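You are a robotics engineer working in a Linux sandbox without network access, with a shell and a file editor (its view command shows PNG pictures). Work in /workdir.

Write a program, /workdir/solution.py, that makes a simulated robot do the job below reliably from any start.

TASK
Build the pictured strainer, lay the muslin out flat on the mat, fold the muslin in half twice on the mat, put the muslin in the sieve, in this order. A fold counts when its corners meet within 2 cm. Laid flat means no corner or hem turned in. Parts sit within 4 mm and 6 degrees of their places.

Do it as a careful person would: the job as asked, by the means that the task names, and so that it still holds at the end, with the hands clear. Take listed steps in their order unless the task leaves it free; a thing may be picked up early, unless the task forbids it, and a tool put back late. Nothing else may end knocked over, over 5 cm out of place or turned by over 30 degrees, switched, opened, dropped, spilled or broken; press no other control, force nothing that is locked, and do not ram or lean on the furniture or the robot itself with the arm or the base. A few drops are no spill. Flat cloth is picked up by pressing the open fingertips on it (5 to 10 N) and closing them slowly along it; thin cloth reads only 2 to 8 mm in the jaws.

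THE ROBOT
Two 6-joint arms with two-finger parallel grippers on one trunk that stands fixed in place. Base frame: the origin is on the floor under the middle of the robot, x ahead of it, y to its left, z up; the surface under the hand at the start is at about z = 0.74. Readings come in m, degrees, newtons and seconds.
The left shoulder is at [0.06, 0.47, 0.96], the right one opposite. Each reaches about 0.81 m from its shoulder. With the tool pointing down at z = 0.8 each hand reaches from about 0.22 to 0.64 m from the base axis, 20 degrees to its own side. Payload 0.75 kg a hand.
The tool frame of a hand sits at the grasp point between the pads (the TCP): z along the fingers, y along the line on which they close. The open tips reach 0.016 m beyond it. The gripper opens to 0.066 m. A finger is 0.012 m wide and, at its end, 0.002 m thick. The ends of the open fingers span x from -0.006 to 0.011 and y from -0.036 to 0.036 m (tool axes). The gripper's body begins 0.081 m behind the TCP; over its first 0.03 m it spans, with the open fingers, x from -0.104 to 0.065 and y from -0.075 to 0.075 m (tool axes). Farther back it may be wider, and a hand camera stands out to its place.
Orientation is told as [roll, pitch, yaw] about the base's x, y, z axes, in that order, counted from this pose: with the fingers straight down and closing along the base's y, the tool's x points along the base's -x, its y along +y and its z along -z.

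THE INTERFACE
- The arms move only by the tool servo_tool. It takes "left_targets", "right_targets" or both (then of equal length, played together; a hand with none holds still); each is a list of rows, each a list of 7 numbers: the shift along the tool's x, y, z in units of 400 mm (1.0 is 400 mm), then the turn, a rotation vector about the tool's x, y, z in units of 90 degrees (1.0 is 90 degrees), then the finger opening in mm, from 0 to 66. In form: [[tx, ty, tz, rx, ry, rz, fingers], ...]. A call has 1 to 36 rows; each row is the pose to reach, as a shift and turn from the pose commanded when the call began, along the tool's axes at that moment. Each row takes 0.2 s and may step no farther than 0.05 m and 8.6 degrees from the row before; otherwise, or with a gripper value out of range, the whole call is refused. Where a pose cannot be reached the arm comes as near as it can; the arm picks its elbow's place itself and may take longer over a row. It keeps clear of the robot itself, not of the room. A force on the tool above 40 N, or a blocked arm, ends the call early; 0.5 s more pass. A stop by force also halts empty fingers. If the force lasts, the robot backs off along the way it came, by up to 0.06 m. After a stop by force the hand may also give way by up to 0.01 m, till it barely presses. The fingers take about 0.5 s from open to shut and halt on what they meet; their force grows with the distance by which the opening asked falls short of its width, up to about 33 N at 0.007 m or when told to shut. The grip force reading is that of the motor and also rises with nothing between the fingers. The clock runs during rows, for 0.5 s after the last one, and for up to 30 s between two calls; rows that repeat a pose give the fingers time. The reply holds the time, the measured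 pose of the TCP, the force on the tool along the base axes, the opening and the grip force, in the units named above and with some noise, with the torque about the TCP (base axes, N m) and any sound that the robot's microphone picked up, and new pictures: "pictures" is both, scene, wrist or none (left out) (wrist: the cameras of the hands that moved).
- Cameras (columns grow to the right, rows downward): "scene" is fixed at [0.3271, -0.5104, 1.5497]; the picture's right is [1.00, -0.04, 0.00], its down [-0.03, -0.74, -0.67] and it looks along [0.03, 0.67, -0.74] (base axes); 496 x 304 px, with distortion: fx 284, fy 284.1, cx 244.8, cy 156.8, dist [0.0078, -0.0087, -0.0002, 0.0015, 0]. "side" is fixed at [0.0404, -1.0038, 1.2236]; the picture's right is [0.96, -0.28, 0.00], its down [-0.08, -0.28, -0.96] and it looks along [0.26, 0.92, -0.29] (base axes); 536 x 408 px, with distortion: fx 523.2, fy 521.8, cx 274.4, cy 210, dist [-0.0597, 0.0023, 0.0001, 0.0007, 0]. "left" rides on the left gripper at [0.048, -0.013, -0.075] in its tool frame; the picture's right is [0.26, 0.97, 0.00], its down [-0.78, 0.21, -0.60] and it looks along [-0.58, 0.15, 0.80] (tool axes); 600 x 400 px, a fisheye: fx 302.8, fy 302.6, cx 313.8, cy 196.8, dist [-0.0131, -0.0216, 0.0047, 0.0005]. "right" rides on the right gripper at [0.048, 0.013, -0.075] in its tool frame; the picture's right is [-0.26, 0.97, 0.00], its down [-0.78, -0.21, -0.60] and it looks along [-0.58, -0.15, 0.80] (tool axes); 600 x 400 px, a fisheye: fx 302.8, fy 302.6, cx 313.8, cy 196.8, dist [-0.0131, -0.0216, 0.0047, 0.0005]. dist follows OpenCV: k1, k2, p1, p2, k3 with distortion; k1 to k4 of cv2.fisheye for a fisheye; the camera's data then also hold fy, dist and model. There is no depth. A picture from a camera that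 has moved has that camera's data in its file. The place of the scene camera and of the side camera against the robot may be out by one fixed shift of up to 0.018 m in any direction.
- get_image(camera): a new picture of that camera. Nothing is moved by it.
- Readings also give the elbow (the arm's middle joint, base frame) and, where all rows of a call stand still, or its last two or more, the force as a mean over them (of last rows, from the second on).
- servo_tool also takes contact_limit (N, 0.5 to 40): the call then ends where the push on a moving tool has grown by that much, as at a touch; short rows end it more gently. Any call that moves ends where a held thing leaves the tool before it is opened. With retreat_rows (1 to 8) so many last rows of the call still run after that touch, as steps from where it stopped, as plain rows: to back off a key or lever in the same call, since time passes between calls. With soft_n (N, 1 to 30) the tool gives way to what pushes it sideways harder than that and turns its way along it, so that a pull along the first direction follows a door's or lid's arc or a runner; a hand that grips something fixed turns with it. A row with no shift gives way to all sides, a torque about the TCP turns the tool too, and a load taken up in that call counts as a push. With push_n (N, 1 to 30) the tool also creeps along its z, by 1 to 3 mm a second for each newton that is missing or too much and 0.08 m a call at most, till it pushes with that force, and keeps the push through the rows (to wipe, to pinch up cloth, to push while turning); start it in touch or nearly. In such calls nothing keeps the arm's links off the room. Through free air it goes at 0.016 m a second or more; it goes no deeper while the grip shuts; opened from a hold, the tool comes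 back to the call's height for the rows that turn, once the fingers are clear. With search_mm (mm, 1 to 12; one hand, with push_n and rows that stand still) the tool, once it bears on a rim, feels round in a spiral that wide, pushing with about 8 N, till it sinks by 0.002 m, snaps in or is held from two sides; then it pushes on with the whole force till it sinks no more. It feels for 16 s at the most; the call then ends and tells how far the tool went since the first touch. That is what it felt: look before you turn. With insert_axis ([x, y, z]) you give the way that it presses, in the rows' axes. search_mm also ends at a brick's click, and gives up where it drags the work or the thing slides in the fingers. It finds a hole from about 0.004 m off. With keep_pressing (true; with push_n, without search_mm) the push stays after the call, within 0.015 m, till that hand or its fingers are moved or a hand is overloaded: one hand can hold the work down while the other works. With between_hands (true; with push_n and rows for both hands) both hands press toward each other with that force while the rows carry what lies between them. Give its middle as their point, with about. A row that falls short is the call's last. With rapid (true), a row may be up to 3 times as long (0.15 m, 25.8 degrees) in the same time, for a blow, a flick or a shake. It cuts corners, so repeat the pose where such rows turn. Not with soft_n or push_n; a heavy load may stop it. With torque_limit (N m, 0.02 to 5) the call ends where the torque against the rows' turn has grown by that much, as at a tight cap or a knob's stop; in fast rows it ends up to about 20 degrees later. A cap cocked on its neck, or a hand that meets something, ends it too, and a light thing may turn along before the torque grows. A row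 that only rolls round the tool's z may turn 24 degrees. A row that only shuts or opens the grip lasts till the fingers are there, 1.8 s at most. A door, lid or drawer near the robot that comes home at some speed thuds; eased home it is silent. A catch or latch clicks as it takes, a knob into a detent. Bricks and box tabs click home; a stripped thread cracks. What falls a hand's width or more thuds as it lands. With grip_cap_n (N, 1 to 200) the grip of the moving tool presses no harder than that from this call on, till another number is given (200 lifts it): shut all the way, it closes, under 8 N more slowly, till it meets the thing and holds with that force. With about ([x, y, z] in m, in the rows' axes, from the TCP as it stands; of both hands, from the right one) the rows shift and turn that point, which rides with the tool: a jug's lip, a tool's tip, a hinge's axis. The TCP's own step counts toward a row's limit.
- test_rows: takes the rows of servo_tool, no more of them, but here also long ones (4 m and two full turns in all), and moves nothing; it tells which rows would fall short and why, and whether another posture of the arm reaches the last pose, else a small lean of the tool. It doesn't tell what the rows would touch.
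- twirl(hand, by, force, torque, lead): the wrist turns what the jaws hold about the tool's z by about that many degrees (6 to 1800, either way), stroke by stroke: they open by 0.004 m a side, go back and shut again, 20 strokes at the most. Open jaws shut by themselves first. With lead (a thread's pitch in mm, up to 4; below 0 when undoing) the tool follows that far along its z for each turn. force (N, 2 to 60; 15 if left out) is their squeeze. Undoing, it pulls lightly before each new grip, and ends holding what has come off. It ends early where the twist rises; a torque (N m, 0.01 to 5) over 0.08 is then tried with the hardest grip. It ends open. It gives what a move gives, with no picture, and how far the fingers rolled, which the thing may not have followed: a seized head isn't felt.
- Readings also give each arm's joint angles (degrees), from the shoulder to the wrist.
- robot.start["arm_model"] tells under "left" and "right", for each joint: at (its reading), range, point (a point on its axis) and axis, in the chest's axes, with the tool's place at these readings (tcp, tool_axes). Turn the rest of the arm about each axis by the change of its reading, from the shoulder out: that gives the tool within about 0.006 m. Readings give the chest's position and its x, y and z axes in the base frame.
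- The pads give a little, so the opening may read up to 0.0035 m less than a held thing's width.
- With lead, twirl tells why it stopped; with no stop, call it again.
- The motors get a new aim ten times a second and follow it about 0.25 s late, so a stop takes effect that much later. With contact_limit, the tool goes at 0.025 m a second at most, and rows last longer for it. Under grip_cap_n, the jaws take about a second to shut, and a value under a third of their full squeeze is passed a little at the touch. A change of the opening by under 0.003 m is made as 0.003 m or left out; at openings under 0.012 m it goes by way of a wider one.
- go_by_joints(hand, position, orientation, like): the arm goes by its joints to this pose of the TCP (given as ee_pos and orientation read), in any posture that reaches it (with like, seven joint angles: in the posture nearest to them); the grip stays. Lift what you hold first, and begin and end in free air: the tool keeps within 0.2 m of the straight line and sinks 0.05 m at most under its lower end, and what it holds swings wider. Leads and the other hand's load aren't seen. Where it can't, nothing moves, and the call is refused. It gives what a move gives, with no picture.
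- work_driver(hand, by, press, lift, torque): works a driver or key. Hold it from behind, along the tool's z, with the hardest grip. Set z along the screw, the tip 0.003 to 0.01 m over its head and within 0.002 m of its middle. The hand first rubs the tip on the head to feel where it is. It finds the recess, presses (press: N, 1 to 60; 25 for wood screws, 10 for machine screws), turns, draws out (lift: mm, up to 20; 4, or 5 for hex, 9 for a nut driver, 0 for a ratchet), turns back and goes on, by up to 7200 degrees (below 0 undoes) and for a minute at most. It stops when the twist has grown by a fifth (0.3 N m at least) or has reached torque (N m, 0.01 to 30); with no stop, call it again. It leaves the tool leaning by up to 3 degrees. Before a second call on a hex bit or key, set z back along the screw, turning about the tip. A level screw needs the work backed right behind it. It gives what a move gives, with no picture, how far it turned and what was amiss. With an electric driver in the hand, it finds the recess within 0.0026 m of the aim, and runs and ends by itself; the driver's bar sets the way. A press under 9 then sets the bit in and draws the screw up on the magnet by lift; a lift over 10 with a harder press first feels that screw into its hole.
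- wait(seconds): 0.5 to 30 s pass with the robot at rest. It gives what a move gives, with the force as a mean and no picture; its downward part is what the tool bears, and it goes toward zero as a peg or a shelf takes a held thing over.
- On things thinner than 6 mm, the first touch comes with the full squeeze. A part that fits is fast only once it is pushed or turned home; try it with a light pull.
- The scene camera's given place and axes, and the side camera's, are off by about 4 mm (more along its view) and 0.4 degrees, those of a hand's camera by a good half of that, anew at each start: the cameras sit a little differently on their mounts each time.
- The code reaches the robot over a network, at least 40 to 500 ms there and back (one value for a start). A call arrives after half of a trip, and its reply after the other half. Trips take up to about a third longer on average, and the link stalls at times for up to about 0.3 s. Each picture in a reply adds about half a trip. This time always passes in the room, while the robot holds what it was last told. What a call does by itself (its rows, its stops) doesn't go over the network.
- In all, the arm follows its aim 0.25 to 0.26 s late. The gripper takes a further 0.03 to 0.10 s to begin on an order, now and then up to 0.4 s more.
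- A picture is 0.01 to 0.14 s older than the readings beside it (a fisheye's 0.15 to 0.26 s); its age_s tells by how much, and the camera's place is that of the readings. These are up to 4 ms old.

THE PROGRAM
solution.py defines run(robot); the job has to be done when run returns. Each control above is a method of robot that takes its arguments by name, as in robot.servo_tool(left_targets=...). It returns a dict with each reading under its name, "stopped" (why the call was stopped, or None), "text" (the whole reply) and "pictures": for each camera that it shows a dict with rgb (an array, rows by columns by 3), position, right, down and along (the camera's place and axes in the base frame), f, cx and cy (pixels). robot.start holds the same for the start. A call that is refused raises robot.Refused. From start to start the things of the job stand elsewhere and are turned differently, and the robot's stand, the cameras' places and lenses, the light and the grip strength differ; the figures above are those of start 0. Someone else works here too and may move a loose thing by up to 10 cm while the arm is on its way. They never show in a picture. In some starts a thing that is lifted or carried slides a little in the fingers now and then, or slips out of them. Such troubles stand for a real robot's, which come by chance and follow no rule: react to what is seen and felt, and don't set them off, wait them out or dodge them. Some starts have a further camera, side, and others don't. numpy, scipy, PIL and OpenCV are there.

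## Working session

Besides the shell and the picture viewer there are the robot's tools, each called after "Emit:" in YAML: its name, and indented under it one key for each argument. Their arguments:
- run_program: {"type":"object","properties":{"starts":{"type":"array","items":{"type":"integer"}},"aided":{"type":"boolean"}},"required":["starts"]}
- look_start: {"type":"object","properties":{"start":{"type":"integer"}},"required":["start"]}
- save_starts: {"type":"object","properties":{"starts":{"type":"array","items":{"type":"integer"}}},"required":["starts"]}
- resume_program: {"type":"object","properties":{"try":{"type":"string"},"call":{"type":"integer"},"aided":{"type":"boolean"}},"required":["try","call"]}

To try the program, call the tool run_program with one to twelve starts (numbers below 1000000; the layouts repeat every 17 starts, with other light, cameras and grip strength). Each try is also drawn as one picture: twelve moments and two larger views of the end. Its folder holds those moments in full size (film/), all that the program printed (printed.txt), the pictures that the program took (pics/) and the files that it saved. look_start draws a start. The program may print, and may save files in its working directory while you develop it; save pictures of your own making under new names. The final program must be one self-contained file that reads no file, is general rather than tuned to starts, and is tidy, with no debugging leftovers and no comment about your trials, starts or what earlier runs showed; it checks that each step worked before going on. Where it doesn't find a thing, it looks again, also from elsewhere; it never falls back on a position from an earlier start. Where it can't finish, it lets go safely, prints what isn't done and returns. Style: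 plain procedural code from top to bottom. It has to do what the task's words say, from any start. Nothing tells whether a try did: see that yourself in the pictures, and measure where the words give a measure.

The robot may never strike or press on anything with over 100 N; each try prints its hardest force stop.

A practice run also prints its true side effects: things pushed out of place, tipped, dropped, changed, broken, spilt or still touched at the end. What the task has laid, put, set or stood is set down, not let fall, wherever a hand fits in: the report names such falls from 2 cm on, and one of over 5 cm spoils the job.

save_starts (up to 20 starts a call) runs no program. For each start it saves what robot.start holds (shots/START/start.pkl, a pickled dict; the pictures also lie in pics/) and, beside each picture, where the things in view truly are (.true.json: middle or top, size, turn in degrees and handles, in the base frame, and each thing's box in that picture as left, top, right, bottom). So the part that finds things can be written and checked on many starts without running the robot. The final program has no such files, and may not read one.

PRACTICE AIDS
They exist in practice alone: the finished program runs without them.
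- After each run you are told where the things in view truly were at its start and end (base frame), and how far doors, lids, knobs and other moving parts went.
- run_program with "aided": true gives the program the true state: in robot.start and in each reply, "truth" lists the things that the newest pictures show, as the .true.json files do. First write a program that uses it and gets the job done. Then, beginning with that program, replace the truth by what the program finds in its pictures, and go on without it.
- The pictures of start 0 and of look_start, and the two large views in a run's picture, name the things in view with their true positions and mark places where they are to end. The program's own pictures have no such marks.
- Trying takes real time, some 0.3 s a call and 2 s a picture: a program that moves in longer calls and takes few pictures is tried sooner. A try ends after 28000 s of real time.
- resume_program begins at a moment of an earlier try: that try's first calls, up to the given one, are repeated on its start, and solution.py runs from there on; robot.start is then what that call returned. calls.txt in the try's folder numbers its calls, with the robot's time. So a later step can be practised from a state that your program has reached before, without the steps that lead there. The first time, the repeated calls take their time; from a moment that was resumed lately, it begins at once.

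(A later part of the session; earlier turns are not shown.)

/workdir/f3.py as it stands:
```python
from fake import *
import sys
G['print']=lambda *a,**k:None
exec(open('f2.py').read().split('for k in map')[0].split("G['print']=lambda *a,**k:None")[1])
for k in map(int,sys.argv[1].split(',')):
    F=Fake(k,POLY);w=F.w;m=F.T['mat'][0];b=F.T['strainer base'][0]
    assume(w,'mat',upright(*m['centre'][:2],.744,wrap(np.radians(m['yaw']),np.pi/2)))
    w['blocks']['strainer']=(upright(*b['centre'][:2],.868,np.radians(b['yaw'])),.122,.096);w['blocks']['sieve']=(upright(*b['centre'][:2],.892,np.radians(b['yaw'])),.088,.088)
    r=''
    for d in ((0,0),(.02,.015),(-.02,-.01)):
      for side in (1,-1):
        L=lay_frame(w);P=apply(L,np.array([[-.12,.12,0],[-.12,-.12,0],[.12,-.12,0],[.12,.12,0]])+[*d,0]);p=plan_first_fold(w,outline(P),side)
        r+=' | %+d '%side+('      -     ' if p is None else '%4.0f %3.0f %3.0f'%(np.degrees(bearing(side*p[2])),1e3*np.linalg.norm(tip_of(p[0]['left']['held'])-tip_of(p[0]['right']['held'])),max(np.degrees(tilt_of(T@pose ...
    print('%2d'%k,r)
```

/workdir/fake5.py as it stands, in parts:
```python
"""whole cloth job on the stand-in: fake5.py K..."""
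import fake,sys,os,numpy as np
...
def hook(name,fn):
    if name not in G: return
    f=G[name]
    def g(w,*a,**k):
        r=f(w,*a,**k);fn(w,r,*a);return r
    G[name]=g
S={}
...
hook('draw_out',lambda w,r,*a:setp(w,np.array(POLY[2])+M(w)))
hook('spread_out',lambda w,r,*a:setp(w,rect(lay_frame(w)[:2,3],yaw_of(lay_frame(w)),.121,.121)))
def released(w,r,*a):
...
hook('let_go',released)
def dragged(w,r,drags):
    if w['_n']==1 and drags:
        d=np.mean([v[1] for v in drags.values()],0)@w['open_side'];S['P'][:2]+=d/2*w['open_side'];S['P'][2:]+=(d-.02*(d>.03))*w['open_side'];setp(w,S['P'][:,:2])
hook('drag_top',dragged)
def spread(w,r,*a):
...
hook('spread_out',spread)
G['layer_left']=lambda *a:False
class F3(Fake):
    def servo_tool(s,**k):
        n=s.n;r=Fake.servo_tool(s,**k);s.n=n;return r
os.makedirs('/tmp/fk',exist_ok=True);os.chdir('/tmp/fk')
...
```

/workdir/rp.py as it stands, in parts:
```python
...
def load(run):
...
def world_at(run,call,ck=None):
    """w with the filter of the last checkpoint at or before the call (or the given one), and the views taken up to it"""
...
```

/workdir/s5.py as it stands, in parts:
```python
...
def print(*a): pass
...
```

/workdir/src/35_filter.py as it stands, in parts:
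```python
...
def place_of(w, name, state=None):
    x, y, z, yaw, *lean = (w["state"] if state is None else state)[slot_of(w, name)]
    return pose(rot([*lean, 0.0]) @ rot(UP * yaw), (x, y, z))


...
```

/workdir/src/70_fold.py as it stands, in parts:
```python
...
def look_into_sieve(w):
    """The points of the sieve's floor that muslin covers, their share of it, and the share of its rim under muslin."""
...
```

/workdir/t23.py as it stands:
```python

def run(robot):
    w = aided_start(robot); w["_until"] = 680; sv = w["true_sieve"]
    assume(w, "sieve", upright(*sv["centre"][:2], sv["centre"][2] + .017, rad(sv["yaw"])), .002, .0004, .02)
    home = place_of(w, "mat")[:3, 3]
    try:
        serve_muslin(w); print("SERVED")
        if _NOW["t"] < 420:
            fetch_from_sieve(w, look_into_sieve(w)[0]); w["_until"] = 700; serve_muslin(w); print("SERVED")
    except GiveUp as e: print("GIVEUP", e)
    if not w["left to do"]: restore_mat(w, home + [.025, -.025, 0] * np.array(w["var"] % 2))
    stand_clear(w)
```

```bash
cd /workdir && cat src/20_arm.py
```

```text
# ---------------------------------------------------------------- arms

JOINTS = [0, 1, 3, 4, 5, 6]
OPEN = 66.0
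STIFFNESS = np.degrees([4.2, 4.2, 3.8, 2.2, 2.2, 2.2])


def chain(arm, q):
    """The tool's pose at the joint angles q, and its Jacobian."""
    T, points, axes = np.eye(4), [], []
    for axis, point, turn in zip(arm["axes"], arm["points"], q - arm["at"]):
        points.append(apply(T, point))
        axes.append(T[:3, :3] @ axis)
        R = rot(axis * turn)
        T = T @ pose(R, point - R @ point)
    T = T @ arm["tool"]
    return T, np.c_[np.cross(axes, T[:3, 3] - np.array(points)), axes].T


def solve_joints(arm, T, q):
    """Joint angles near q that put the tool at T, or None."""
    for _ in range(40):
        now, J = chain(arm, q)
        miss = np.r_[T[:3, 3] - now[:3, 3], rotvec(T[:3, :3] @ now[:3, :3].T)]
        if np.abs(miss).max() < 2e-6:
            return q
        step = np.linalg.solve(J.T @ J + 1e-7 * np.eye(6), J.T @ miss)
        q = q + step * min(1.0, 0.3 / np.abs(step).max())
        q[2] = max(q[2], np.radians(13.0))
    return None


def fresh_joints(arm, T):
    """Joint angles for T with the elbow up and the wrist bent down, or None."""
    side = SIDES[arm["hand"]]
    way = bearing(apply(T, [0, 0, -0.2]) - arm["points"][1])
    roll = wrap(np.arctan2(-T[0, 1], T[1, 1]) - way)
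    return solve_joints(arm, T, np.array([-side * way, 0.3, 1.3, 0.0, 1.3, side * roll]))


def reachable(arm, T):
    q = fresh_joints(arm, T)
    return (q is not None and q[2] > np.radians(30.0) and q[4] > np.radians(15.0)
            and bool(np.all((q > arm["range"][:, 0] + 0.1) & (q < arm["range"][:, 1] - 0.1))))


def within_reach(arm, T):
    """T, drawn toward the shoulder if the arm is too short for it."""
    span = apply(T, [0, 0, -0.2]) - arm["points"][1]
    return shifted(T, -unit(span) * max(np.linalg.norm(span) - 0.598, 0.0))


def new_arm(start, hand):
    model, chest = start["arm_model"][hand], np.array(start["chest position"])
    axes = rot(rotvec(np.array(model["tool_axes"]).T @ DOWN)) @ DOWN
    return {"hand": hand, "at": np.radians(model["at"])[JOINTS], "range": np.radians(model["range"])[JOINTS],
            "axes": unit(np.array(model["axis"])[JOINTS]), "points": np.array(model["point"])[JOINTS] + chest,
            "tool": pose(axes, np.array(model["tcp"]) + chest),
            "trim": np.zeros((2, 6)), "load": 0.0, "grip": OPEN, "lost_aim": True}


def take_readings(w, reply):
    w["reply"] = reply
    for hand in HANDS:
        arm = w[hand]
        roll, pitch, yaw = np.radians(reply[hand + "_orientation"])
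        arm["read"] = pose(tool_axes(yaw, pitch, roll), reply[hand + "_ee_pos"])
        coarse = np.radians(reply[hand + "_joint angles"])[JOINTS]
        fine = solve_joints(arm, arm["read"], coarse)
        arm["q"] = fine if fine is not None and np.abs(fine - coarse).max() < 0.02 else coarse
        arm["opening"] = reply[hand + "_opening"]
        arm["force"] = np.array(reply.get(hand + "_mean force", reply[hand + "_wrist_force"]))


def arm_errors(w, hand, state=None):
    """What the filter holds of an arm: its joints' errors, its camera mount's error, and its height error."""
    own = (w["state"] if state is None else state)[13 * HANDS.index(hand):]
    return own[:6], own[6:12], own[12]


def tool(w, hand, q=None, state=None):
    """Where the tool truly is at these joint readings."""
    joints, _, height = arm_errors(w, hand, state)
    return raised(chain(w[hand], (w[hand]["q"] if q is None else q) + joints)[0], height)


def readings_for(w, hand, T, near):
    """The joint readings at which the tool truly is at T."""
    joints, _, height = arm_errors(w, hand)
    q = solve_joints(w[hand], within_reach(w[hand], raised(T, -height)), near + joints)
    if q is None:
        raise GiveUp("the %s arm cannot reach %s" % (hand, np.round(T[:3, 3], 2)))
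    return q - joints


def reset_aim(w, hand):
    """Stay in place by an absolute command, after which the arm's aim is known again."""
    arm = w[hand]
    q = arm["q"] - softness(arm, arm["q"])[0]
    aim = chain(arm, q)[0]
    R = aim[:3, :3] @ DOWN
    angles = np.degrees([np.arctan2(R[2, 1], R[2, 2]), -np.arcsin(R[2, 0]), np.arctan2(R[1, 0], R[0, 0])])
    try:
        take_readings(w, w["robot"].go_by_joints(hand=hand, position=aim[:3, 3].tolist(), orientation=angles.tolist(),
                                                 like=np.insert(np.degrees(q), 2, 0.0).tolist()))
    except w["robot"].Refused:
        return
    arm["aim"], arm["lost_aim"] = aim, False


def regain_aims(w, hands):
    for hand in hands:
        if w[hand]["lost_aim"]:
            reset_aim(w, hand)


def play(w, aims, grips, **options):
    """Send each hand's list of aims and openings; tell whether they all ran."""
    count = len(next(iter(aims.values())))
    for first in range(0, count, 36):
        rows = {}
        for hand in aims:
            steps = [to6(inv(w[hand]["aim"]) @ T) for T in aims[hand][first:first + 36]]
            rows[hand + "_targets"] = [[*map(float, v[:3] / 0.4), *map(float, v[3:] / (np.pi / 2)), float(g)]
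                                       for v, g in zip(steps, grips[hand][first:])]
        shown = options.get("pictures", "none") if first + 36 >= count else "none"
        reply = w["robot"].servo_tool(**rows, **{**options, "pictures": shown})
        take_readings(w, reply)
        for hand in aims:
            arm = w[hand]
            arm["aim"], arm["grip"] = aims[hand][:first + 36][-1], grips[hand][:first + 36][-1]
            if reply["stopped"] or "push_n" in options or hand + " hand out of reach" in reply["text"]:
                arm["aim"], arm["lost_aim"] = arm["read"], True
            if reply["stopped"]:
                arm["grip"] = grips[hand][0]
        if reply["stopped"]:
            return False
    return True


def split_turn(arm, T):
    """A tool's lean as a rotation vector, and its yaw counted from the way that the arm reaches out."""
    lean = lean_of(-T[:3, 2])
    R, way = rot(-lean) @ T[:3, :3], bearing(apply(T, [0, 0, -0.2]) - arm["points"][1])
    return np.r_[lean[:2], way + wrap(np.arctan2(-R[0, 1], R[1, 1]) - way)]


def turn_between(arm, A, B):
    return np.linalg.norm(split_turn(arm, B) - split_turn(arm, A))


def swung(arm, A, B, share):
    """A pose on the way from A to B, turning the way round that the wrist allows."""
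    turn = split_turn(arm, A) * (1 - share) + split_turn(arm, B) * share
    return pose(rot([turn[0], turn[1], 0.0]) @ tool_axes(turn[2]), A[:3, 3] + (B[:3, 3] - A[:3, 3]) * share)


def lay_path(w, starts, goals, step):
    """Cut the straight lines through each hand's goals into rows, the same number for all hands."""
    paths = {hand: [starts[hand]] for hand in goals}
    for leg in range(len(next(iter(goals.values())))):
        ends = {hand: (paths[hand][-1], goals[hand][leg]) for hand in goals}
        count = max(max(np.linalg.norm(B[:3, 3] - A[:3, 3]) / step, turn_between(w[hand], A, B) / min(0.125, step * 6))
                    for hand, (A, B) in ends.items())
        count = max(int(np.ceil(count)), 1)
        for hand, (A, B) in ends.items():
            paths[hand] += [swung(w[hand], A, B, k / count) for k in range(1, count + 1)]
    for path in paths.values():
        path.insert(-1, between(path[-2], path[-1], 0.7))
    return paths


def softness(arm, q):
    """How far each joint sags under gravity, and how far it trails its aim because of friction."""
    shoulder, elbow, wrist = -chain(arm, q)[1][2, [1, 2, 4]]
    torque = 19.1 * shoulder - 7.6 * elbow - 7.2 * wrist + arm["load"] * shoulder
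    sag = np.array([0.0, 0.1 + 0.19 * torque, 0.25, 0.0, 0.05, 0.0])
    drag = np.array([0.12, 0.48 + 0.096 * abs(torque), 0.46, 0.08, 0.26, 0.11])
    return np.radians(sag), np.radians(drag)


def lead_friction(w, hand, path, force):
    """Aims that make the joints follow the path in spite of their friction, and the ways they turn last."""
    arm = w[hand]
    q, slack, way, angles, ways = arm["q"], arm["q"], np.zeros(6), [], []
    for T in path:
        q = readings_for(w, hand, T, q)
        moving = np.abs(q - slack) > 0.001
        way = np.where(moving, np.sign(q - slack), way)
        slack = np.where(moving, q - way * 0.001, slack)
        angles.append(q)
        ways.append(way)
    ways[0] = ways[1]
    aims = []
    for q, turning in zip(angles + [angles[-1]] * 2, ways + [way, 0 * way]):
        sag, drag = softness(arm, q)
        trim = arm["trim"].mean(0) + turning * (arm["trim"][1] - arm["trim"][0]) / 2
        push = force @ chain(arm, q)[1][:3] / STIFFNESS
        aims.append(chain(arm, q - sag + turning * drag + trim + push)[0])
    return aims, angles[-1], way


def pressing_aim(arm, q, force):
    """The aim that makes the tool, when it rests on something at the joint readings q, bear down with this force."""
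    sag, drag = softness(arm, q)
    torques = -force * chain(arm, q)[1][2]
    return chain(arm, q - sag + torques / STIFFNESS + 0.5 * drag * (np.arange(6) == 1))[0]


def within_row_limits(w, aims):
    """Put in extra rows wherever a step is too long for one."""
    out = {hand: [w[hand]["aim"]] for hand in aims}
    for row in range(len(next(iter(aims.values())))):
        sizes = [to6(inv(out[hand][-1]) @ aims[hand][row]) for hand in aims]
        count = 1 + int(max(max(np.linalg.norm(v[:3]) / 0.048, np.linalg.norm(v[3:]) / 0.145) for v in sizes))
        for hand in aims:
            last = out[hand][-1]
            out[hand] += [between(last, aims[hand][row], k / count) for k in range(1, count + 1)]
    return {hand: rows[1:] for hand, rows in out.items()}


def move_hands(w, goals, step=0.035, grip=None, learn=False, forces=None, **options):
    """Move the tools along straight lines through their goals; tell whether the move ran to its end.

    `grip` is one opening, or each hand's openings in the last rows; `forces` is what each hand exerts on the way."""
    paths = lay_path(w, {hand: tool(w, hand) for hand in goals}, goals, step)
    plans = {hand: lead_friction(w, hand, paths[hand], forces[hand] if forces else np.zeros(3)) for hand in goals}
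    aims = within_row_limits(w, {hand: plans[hand][0] for hand in goals})
    lasts = grip if isinstance(grip, dict) else {hand: [w[hand]["grip"] if grip is None else grip] for hand in goals}
    grips = {hand: ([lasts[hand][0]] * len(aims[hand]) + lasts[hand])[-len(aims[hand]):] for hand in goals}
    done = play(w, aims, grips, **options)
    for hand, (_, wanted, way) in plans.items():
        arm = w[hand]
        if done and learn and not arm["lost_aim"]:
            limit = 0.6 * softness(arm, wanted)[1] + 0.001
            arm["trim"] = np.clip(arm["trim"] + 0.5 * (wanted - arm["q"]) * np.array([way < 0, way > 0]), -limit, limit)
    return done


def move(w, hand, *goals, **options):
    return move_hands(w, {hand: list(goals)}, **options)


def miss_of(w, hand, goal, point=(0, 0, 0)):
    """How far a point that rides with the tool is from its goal."""
    return apply(tool(w, hand), point) - apply(goal, point)


def settle(w, hand, goal, tolerance=0.001, point=(0, 0, 0), tries=4, **options):
    """Creep to the goal in free air until the readings agree with it."""
    for _ in range(tries):
        miss = miss_of(w, hand, goal, point)
        if np.linalg.norm(miss * [1, 1, 0.5]) < tolerance:
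            return True
        move(w, hand, goal, step=0.008, learn=True, **options)
    return False


def set_grips(w, hands, opening, **options):
    """Change the opening while the arms stand still."""
    return play(w, {hand: [w[hand]["aim"]] * 2 for hand in hands}, dict.fromkeys(hands, [opening] * 2), **options)
```

```bash
cd /workdir && python3 - <<'E'
s=open('fake5.py').read()
s=s.replace("d=np.mean([v[1] for v in drags.values()],0)@w['open_side']","d=np.mean([v[1] for v in drags],0)@w['open_side']")
s=s.replace("def dragged(w,r,drags):\n    if w['_n']==1 and drags:","def dragged(w,r,drags,*a):\n    if w['_n']==1 and drags and S.get('P') is not None:")
s=s.replace("hook('drag_top',dragged)","hook('drag',dragged)").replace(".131*o",".138*o").replace("(d-.02*(d>.03))","(d-.036*(d>.03))")
s=s.replace("G['layer_left']=lambda *a:False","G['layer_left']=lambda *a:False\nG['recheck']=lambda *a:None\n_lis=G['look_into_sieve']\nG['look_into_sieve']=lambda w:(_lis(w) and place_of(w,'sieve')[None,:2,3],.6,0.)")
open('fake5.py','w').write(s)
E
./mk hooks.py t23.py; (time python3 fake5.py 0 3 8) > /tmp/o1 2>&1 & (time python3 f3.py 0,1,2,3,4,5,6,7,8,9,10,11,12,13,14,15,16) > /tmp/o2 2>&1; wait; cat /tmp/o1 | cut -c1-250 | head -80; cat /tmp/o2
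```

```text
start 0
wall 29 cpu 29 [253 700.3] mat off [-0.7002  0.2063 -0.1037]
[180 495.4] SIDE 1
[200 557.6] overhang right 7.7 0.4
[200 557.6] overhang left 7.4 0.4
[206 572.4] overhang right 2.1 -0.2
[206 572.4] overhang left 2.1 0.2
[212 589.8] turn (-0.008, 0.027, 0.027, 0.0028) 0.6 -0.8 [0.6 0.8 0. ]
[225 625.7] overhang left 9.6 -0.4
[230 638.0] FOLDED
[231 641.9] carry (-0.008, 0.038, 0.038, 0.0046) 0.0 [-6.  5.  4.] [ 0. -0. 38.]
start 3
wall 26 cpu 27 [198 537.2] GIVEUP LATE

start 8
wall 19 cpu 19 [184 516.0] mat off [-0.841   0.2317 -0.122 ]
[111 308.3] SIDE 1
[131 371.9] overhang right 7.5 0.1
[131 371.9] overhang left 7.3 0.5
[137 387.9] overhang right 2.2 -0.2
[137 387.9] overhang left 2.0 0.4
[143 406.1] turn (-0.008, 0.027, 0.027, 0.0028) 0.6 -0.88 [0.6 0.8 0. ]
[156 442.0] overhang left 9.5 -0.2
[161 454.3] FOLDED
[162 458.2] carry (-0.008, 0.038, 0.038, 0.0046) 0.0 [-6.  5.  4.] [ 0. -0. 31.]

real	1m14.361s
user	1m12.927s
sys	0m1.690s
 0  | +1  -40 192  10 | -1  -40 192  35 | +1  -40 192  10 | -1  -40 197  35 | +1  -40 192  10 | -1  -40 192  35
 1  | +1  -40 197   5 | -1  -40 197  25 | +1  -40 197   5 | -1  -40 197  25 | +1  -40 192   5 | -1  -40 192  25
 2  | +1  -40 192   5 | -1  -40 192  30 | +1  -40 192   5 | -1  -40 192  30 | +1  -40 192   5 | -1  -40 192  30
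 3  | +1  -40 192  10 | -1  -40 192  35 | +1  -40 192  10 | -1  -40 192  35 | +1  -40 192  10 | -1  -40 192  35
 4  | +1  -40 192   5 | -1  -40 192  30 | +1  -40 192   5 | -1  -40 192  30 | +1  -40 192   5 | -1  -40 192  30
 5  | +1  -40 192  10 | -1  -40 192  35 | +1  -40 192  10 | -1  -40 192  35 | +1  -40 192  10 | -1  -40 192  35
 6  | +1  -40 197   0 | -1  -40 197  25 | +1  -40 194   0 | -1  -40 197  25 | +1  -40 197   0 | -1  -40 197  25
 7  | +1  -40 197  10 | -1  -40 192  25 | +1  -40 192  10 | -1  -40 192  25 | +1  -40 192  10 | -1  -40 192  25
 8  | +1  -40 192   0 | -1  -40 192  25 | +1  -40 197   0 | -1  -40 192  25 | +1  -40 192   0 | -1  -40 192  25
 9  | +1  -40 197   5 | -1  -40 192  30 | +1  -40 197   5 | -1  -40 192  30 | +1  -40 192   5 | -1  -40 192  30
10  | +1  -40 192   5 | -1  -40 192  30 | +1  -40 197   5 | -1  -40 192  30 | +1  -40 192   5 | -1  -40 192  30
11  | +1  -40 192  10 | -1  -40 192  35 | +1  -40 197  10 | -1  -40 192  35 | +1  -40 192  10 | -1  -40 192  35
12  | +1  -40 192  10 | -1  -40 192  35 | +1  -40 192  10 | -1  -40 192  35 | +1  -40 192  10 | -1  -40 192  35
13  | +1  -40 197   5 | -1  -40 192  30 | +1  -40 197   5 | -1  -40 192  30 | +1  -40 192   5 | -1  -40 192  30
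14  | +1  -40 192  10 | -1  -40 192  30 | +1  -40 192  10 | -1  -40 192  30 | +1  -40 192  10 | -1  -40 192  30
15  | +1  -40 192  10 | -1  -40 192  30 | +1  -40 192  10 | -1  -40 192  30 | +1  -40 192  10 | -1  -40 192  30
16  | +1  -40 192  10 | -1  -40 192  35 | +1  -40 192  10 | -1  -40 192  35 | +1  -40 192  10 | -1  -40 192  35

real	0m21.749s
user	0m21.144s
sys	0m0.113s
```

```bash
cd /workdir && SHOW='seen ,mend,plan,FLAT,GIVE' python3 fake5.py 8 | grep -v checkpoint | grep -v "cloth seen" | cut -c1-220 | head -40
cat > h6.py <<'E'
from rp import *
for d in ['040_start%d'%k for k in (34,36,39,40,42,43,50)]+['039_start%d'%k for k in (18,23,26,27,28)]:
    d='runs/'+d; s,L=load(d); w,V,L=world_at(d,len(L)-1); v=V[max(V)]
    sv=w['true_sieve']
    view_of=lambda *a,**k:v
    cloth_state=lambda *a:None
    print(d,end=' '); look_into_sieve(w)
E
python3 h6.py
```

```text
start 8
wall 18 cpu 19 [184 516.0] mat off [-0.841   0.2317 -0.122 ]
[ 11  33.1] seen 0.203 0.0119 [0.1324 0.0873 0.1165 0.1077] gaps [ 99.  98. 106. 108.] [15.  2.  8. 16.] 0
[ 22  64.0] seen 0.457 0.0047 [0.0883 0.2289 0.2296 0.2262] gaps [127.  66.  47.   9.] [0. 7. 3. 5.] 0
[ 22  64.0] plan 5.3 True 1.0 -0.7
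[ 41 113.7] seen 0.998 0.0017 [0.2392 0.2405 0.2394 0.2398] gaps [3. 4. 3. 4.] [2. 2. 2. 2.] 0
[ 41 113.7] mend 0 0 []
[ 42 115.4] seen 0.998 0.0017 [0.2392 0.2405 0.2394 0.2397] gaps [3. 4. 3. 3.] [2. 2. 2. 1.] 0
[ 42 115.4] mend 1 0 []
[ 43 117.1] seen 0.998 0.0017 [0.2394 0.2404 0.2394 0.2399] gaps [3. 4. 3. 3.] [2. 2. 2. 1.] 0
[ 43 117.1] mend 2 0 []
[ 44 118.8] seen 0.998 0.0017 [0.2394 0.2404 0.2391 0.2399] gaps [3. 4. 3. 3.] [2. 2. 2. 1.] 0
[ 44 118.8] plan 9.2 True 1.0 0.0
[ 59 160.5] seen 0.998 0.0018 [0.2396 0.2404 0.2392 0.2399] gaps [3. 4. 4. 3.] [2. 3. 2. 1.] 0
[ 59 160.5] mend 0 0 []
[ 60 162.2] seen 0.998 0.0018 [0.2396 0.2403 0.2392 0.2399] gaps [3. 4. 4. 3.] [2. 2. 2. 1.] 0
[ 60 162.2] mend 1 0 []
[ 61 163.9] seen 0.999 0.0017 [0.2397 0.2401 0.2394 0.2402] gaps [3. 4. 4. 3.] [2. 2. 2. 1.] 0
[ 61 163.9] mend 2 0 []
[ 62 165.6] seen 0.999 0.0015 [0.2397 0.2402 0.2394 0.24  ] gaps [3. 3. 4. 3.] [2. 1. 2. 1.] 0
[ 62 165.6] plan 9.5 True -1.0 -0.0
[ 76 209.2] seen 0.999 0.0018 [0.2396 0.2403 0.2394 0.24  ] gaps [3. 4. 4. 3.] [2. 2. 2. 1.] 0
[ 76 209.2] mend 0 0 []
[ 77 210.9] seen 0.999 0.0017 [0.2398 0.2402 0.2394 0.2402] gaps [3. 4. 4. 3.] [2. 2. 2. 1.] 0
[ 77 210.9] mend 1 0 []
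[ 78 212.6] seen 0.999 0.0018 [0.2398 0.2403 0.2394 0.2402] gaps [3. 4. 4. 3.] [2. 2. 2. 1.] 0
[ 78 212.6] mend 2 0 []
[ 79 214.3] seen 1.0 0.0017 [0.2397 0.2403 0.2395 0.2402] gaps [3. 3. 4. 3.] [2. 1. 2. 1.] 0
[ 79 214.3] plan 9.6 True -1.0 0.0
[ 93 257.9] seen 0.999 0.0017 [0.2398 0.2404 0.2394 0.2401] gaps [3. 3. 4. 3.] [1. 1. 2. 1.] 0
[ 93 257.9] mend 0 0 []
[ 94 259.6] seen 0.999 0.0019 [0.2397 0.2404 0.2395 0.24  ] gaps [3. 4. 4. 3.] [1. 2. 2. 1.] 0
[ 94 259.6] mend 1 0 []
[ 95 261.3] seen 1.0 0.0016 [0.2396 0.2403 0.2395 0.2403] gaps [3. 3. 4. 3.] [1. 1. 2. 2.] 0
[ 95 261.3] mend 2 0 []
[ 96 263.0] seen 0.999 0.0018 [0.2397 0.2404 0.2394 0.2402] gaps [3. 4. 4. 3.] [1. 2. 2. 1.] 0
[ 96 263.0] plan 9.4 True -1.0 -0.0
[110 306.6] seen 1.0 0.0018 [0.2395 0.2405 0.2396 0.2401] gaps [3. 3. 4. 3.] [1. 1. 2. 2.] 0
[110 306.6] mend 0 0 []
[111 308.3] seen 1.0 0.0017 [0.2398 0.2404 0.2396 0.2402] gaps [3. 3. 4. 3.] [1. 1. 2. 2.] 0
runs/040_start34 Traceback (most recent call last):
  File "/workdir/h6.py", line 7, in <module>
    print(d,end=' '); look_into_sieve(w)
                      ~~~~~~~~~~~~~~~^^^
  File "<string>", line 2308, in look_into_sieve
  File "<string>", line 568, in place_of
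  File "<string>", line 564, in slot_of
KeyError: 'sieve'
```

```bash
cd /workdir && grep -h -B3 "FLAT" runs/040_*/log.txt runs/039_*/log.txt | grep "] seen" | cut -c1-150; sed -i "s/    view_of=lambda/    assume(w,'sieve',upright(*sv['centre'][:2],sv['centre'][2]+.017,np.radians(sv['yaw'])),.002,.0004,.02)\n    view_of=lambda/" h6.py; python3 h6.py
```

```text
[ 99 286.3] seen 1.051 0.0056 [0.2436 0.2456 0.2498 0.246 ] gaps [0. 0. 3. 4.] 0
[165 458.6] seen 1.039 0.0059 [0.2455 0.2438 0.242  0.2476] gaps [7. 0. 5. 1.] 0
[ 56 158.8] seen 1.048 0.0063 [0.2434 0.2497 0.2449 0.2444] gaps [1. 7. 0. 0.] 0
[ 95 258.9] seen 1.053 0.0044 [0.2471 0.2452 0.2473 0.2442] gaps [0. 0. 4. 0.] 0
[109 347.7] seen 1.027 0.0146 [0.2441 0.2382 0.25   0.2364] gaps [7. 3. 0. 0.] 0
[111 319.8] seen 1.049 0.0053 [0.2505 0.2464 0.2418 0.2452] gaps [0. 1. 3. 0.] 0
[164 487.7] seen 1.053 0.0059 [0.2484 0.2453 0.245  0.2467] gaps [1. 0. 3. 2.] 0
[ 40 116.1] seen 1.055 0.0058 [0.2487 0.2494 0.2464 0.2402] gaps [0. 3. 0. 2.] 0
[ 60 186.3] seen 1.046 0.0035 [0.2442 0.2442 0.247  0.2464] gaps [0. 2. 0. 0.] 0
[ 35 110.6] seen 1.039 0.0051 [0.2452 0.2452 0.2447 0.2445] gaps [0. 4. 1. 6.] 0
[ 85 280.5] seen 1.043 0.0046 [0.2407 0.2433 0.2484 0.2479] gaps [6. 1. 0. 0.] 0
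[ 84 260.4] seen 1.056 0.0042 [0.2484 0.2533 0.2423 0.2418] gaps [4. 0. 0. 0.] 0
[145 434.5] seen 1.044 0.0056 [0.2469 0.2466 0.2395 0.2481] gaps [3. 0. 3. 0.] 0
[ 41 126.2] seen 1.033 0.0092 [0.2415 0.2482 0.2454 0.2432] gaps [3. 3. 6. 3.] 0
[130 427.6] seen 1.029 0.0053 [0.2433 0.2455 0.2419 0.2427] gaps [4. 3. 6. 0.] 0
[103 331.1] seen 1.052 0.0048 [0.2432 0.2483 0.2474 0.2456] gaps [0. 6. 1. 3.] 0
runs/040_start34 Traceback (most recent call last):
  File "/workdir/h6.py", line 8, in <module>
    print(d,end=' '); look_into_sieve(w)
                      ~~~~~~~~~~~~~~~^^^
  File "<string>", line 2309, in look_into_sieve
  File "<string>", line 1032, in view_of
  File "<string>", line 773, in watch
  File "<string>", line 750, in travel
  File "<string>", line 333, in move_hands
  File "<string>", line 229, in play
KeyError: 'robot'
```

```bash
cd /workdir && sed -i "s/    view_of=lambda/    import rp; rp.view_of=lambda/" h6.py; python3 h6.py; sed -i 's/\.121,\.121/.123,.123/g' fake5.py
```

```text
runs/040_start34 in sieve 0.65 0.0 145.57455932617188 254.9983753967285 9550
runs/040_start36 in sieve 0.63 0.0 82.65172912597656 210.93912063598634 9400
runs/040_start39 in sieve 0.56 0.157 118.44221588134766 250.27619216918944 9334
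runs/040_start40 in sieve 0.65 0.167 110.44301666259766 254.87119506835938 9505
runs/040_start42 in sieve 0.61 0.0 115.57203674316406 254.99325866699218 9661
runs/040_start43 in sieve 0.42 0.029 164.7246252441406 254.88896209716796 9670
runs/040_start50 in sieve 0.7 0.0 122.61014678955077 254.88841003417969 9887
runs/039_start18 in sieve 0.09 0.0 48.296811981201174 112.60445373535157 10753
runs/039_start23 in sieve 0.58 0.0 71.94591400146484 249.42639038085937 9547
runs/039_start26 in sieve 0.67 0.0 123.36608825683594 231.34073303222655 9018
runs/039_start27 in sieve 0.59 0.0 138.98536987304686 252.71140060424804 9666
runs/039_start28 in sieve 0.69 0.0 110.69154663085938 254.97163024902343 9457
```

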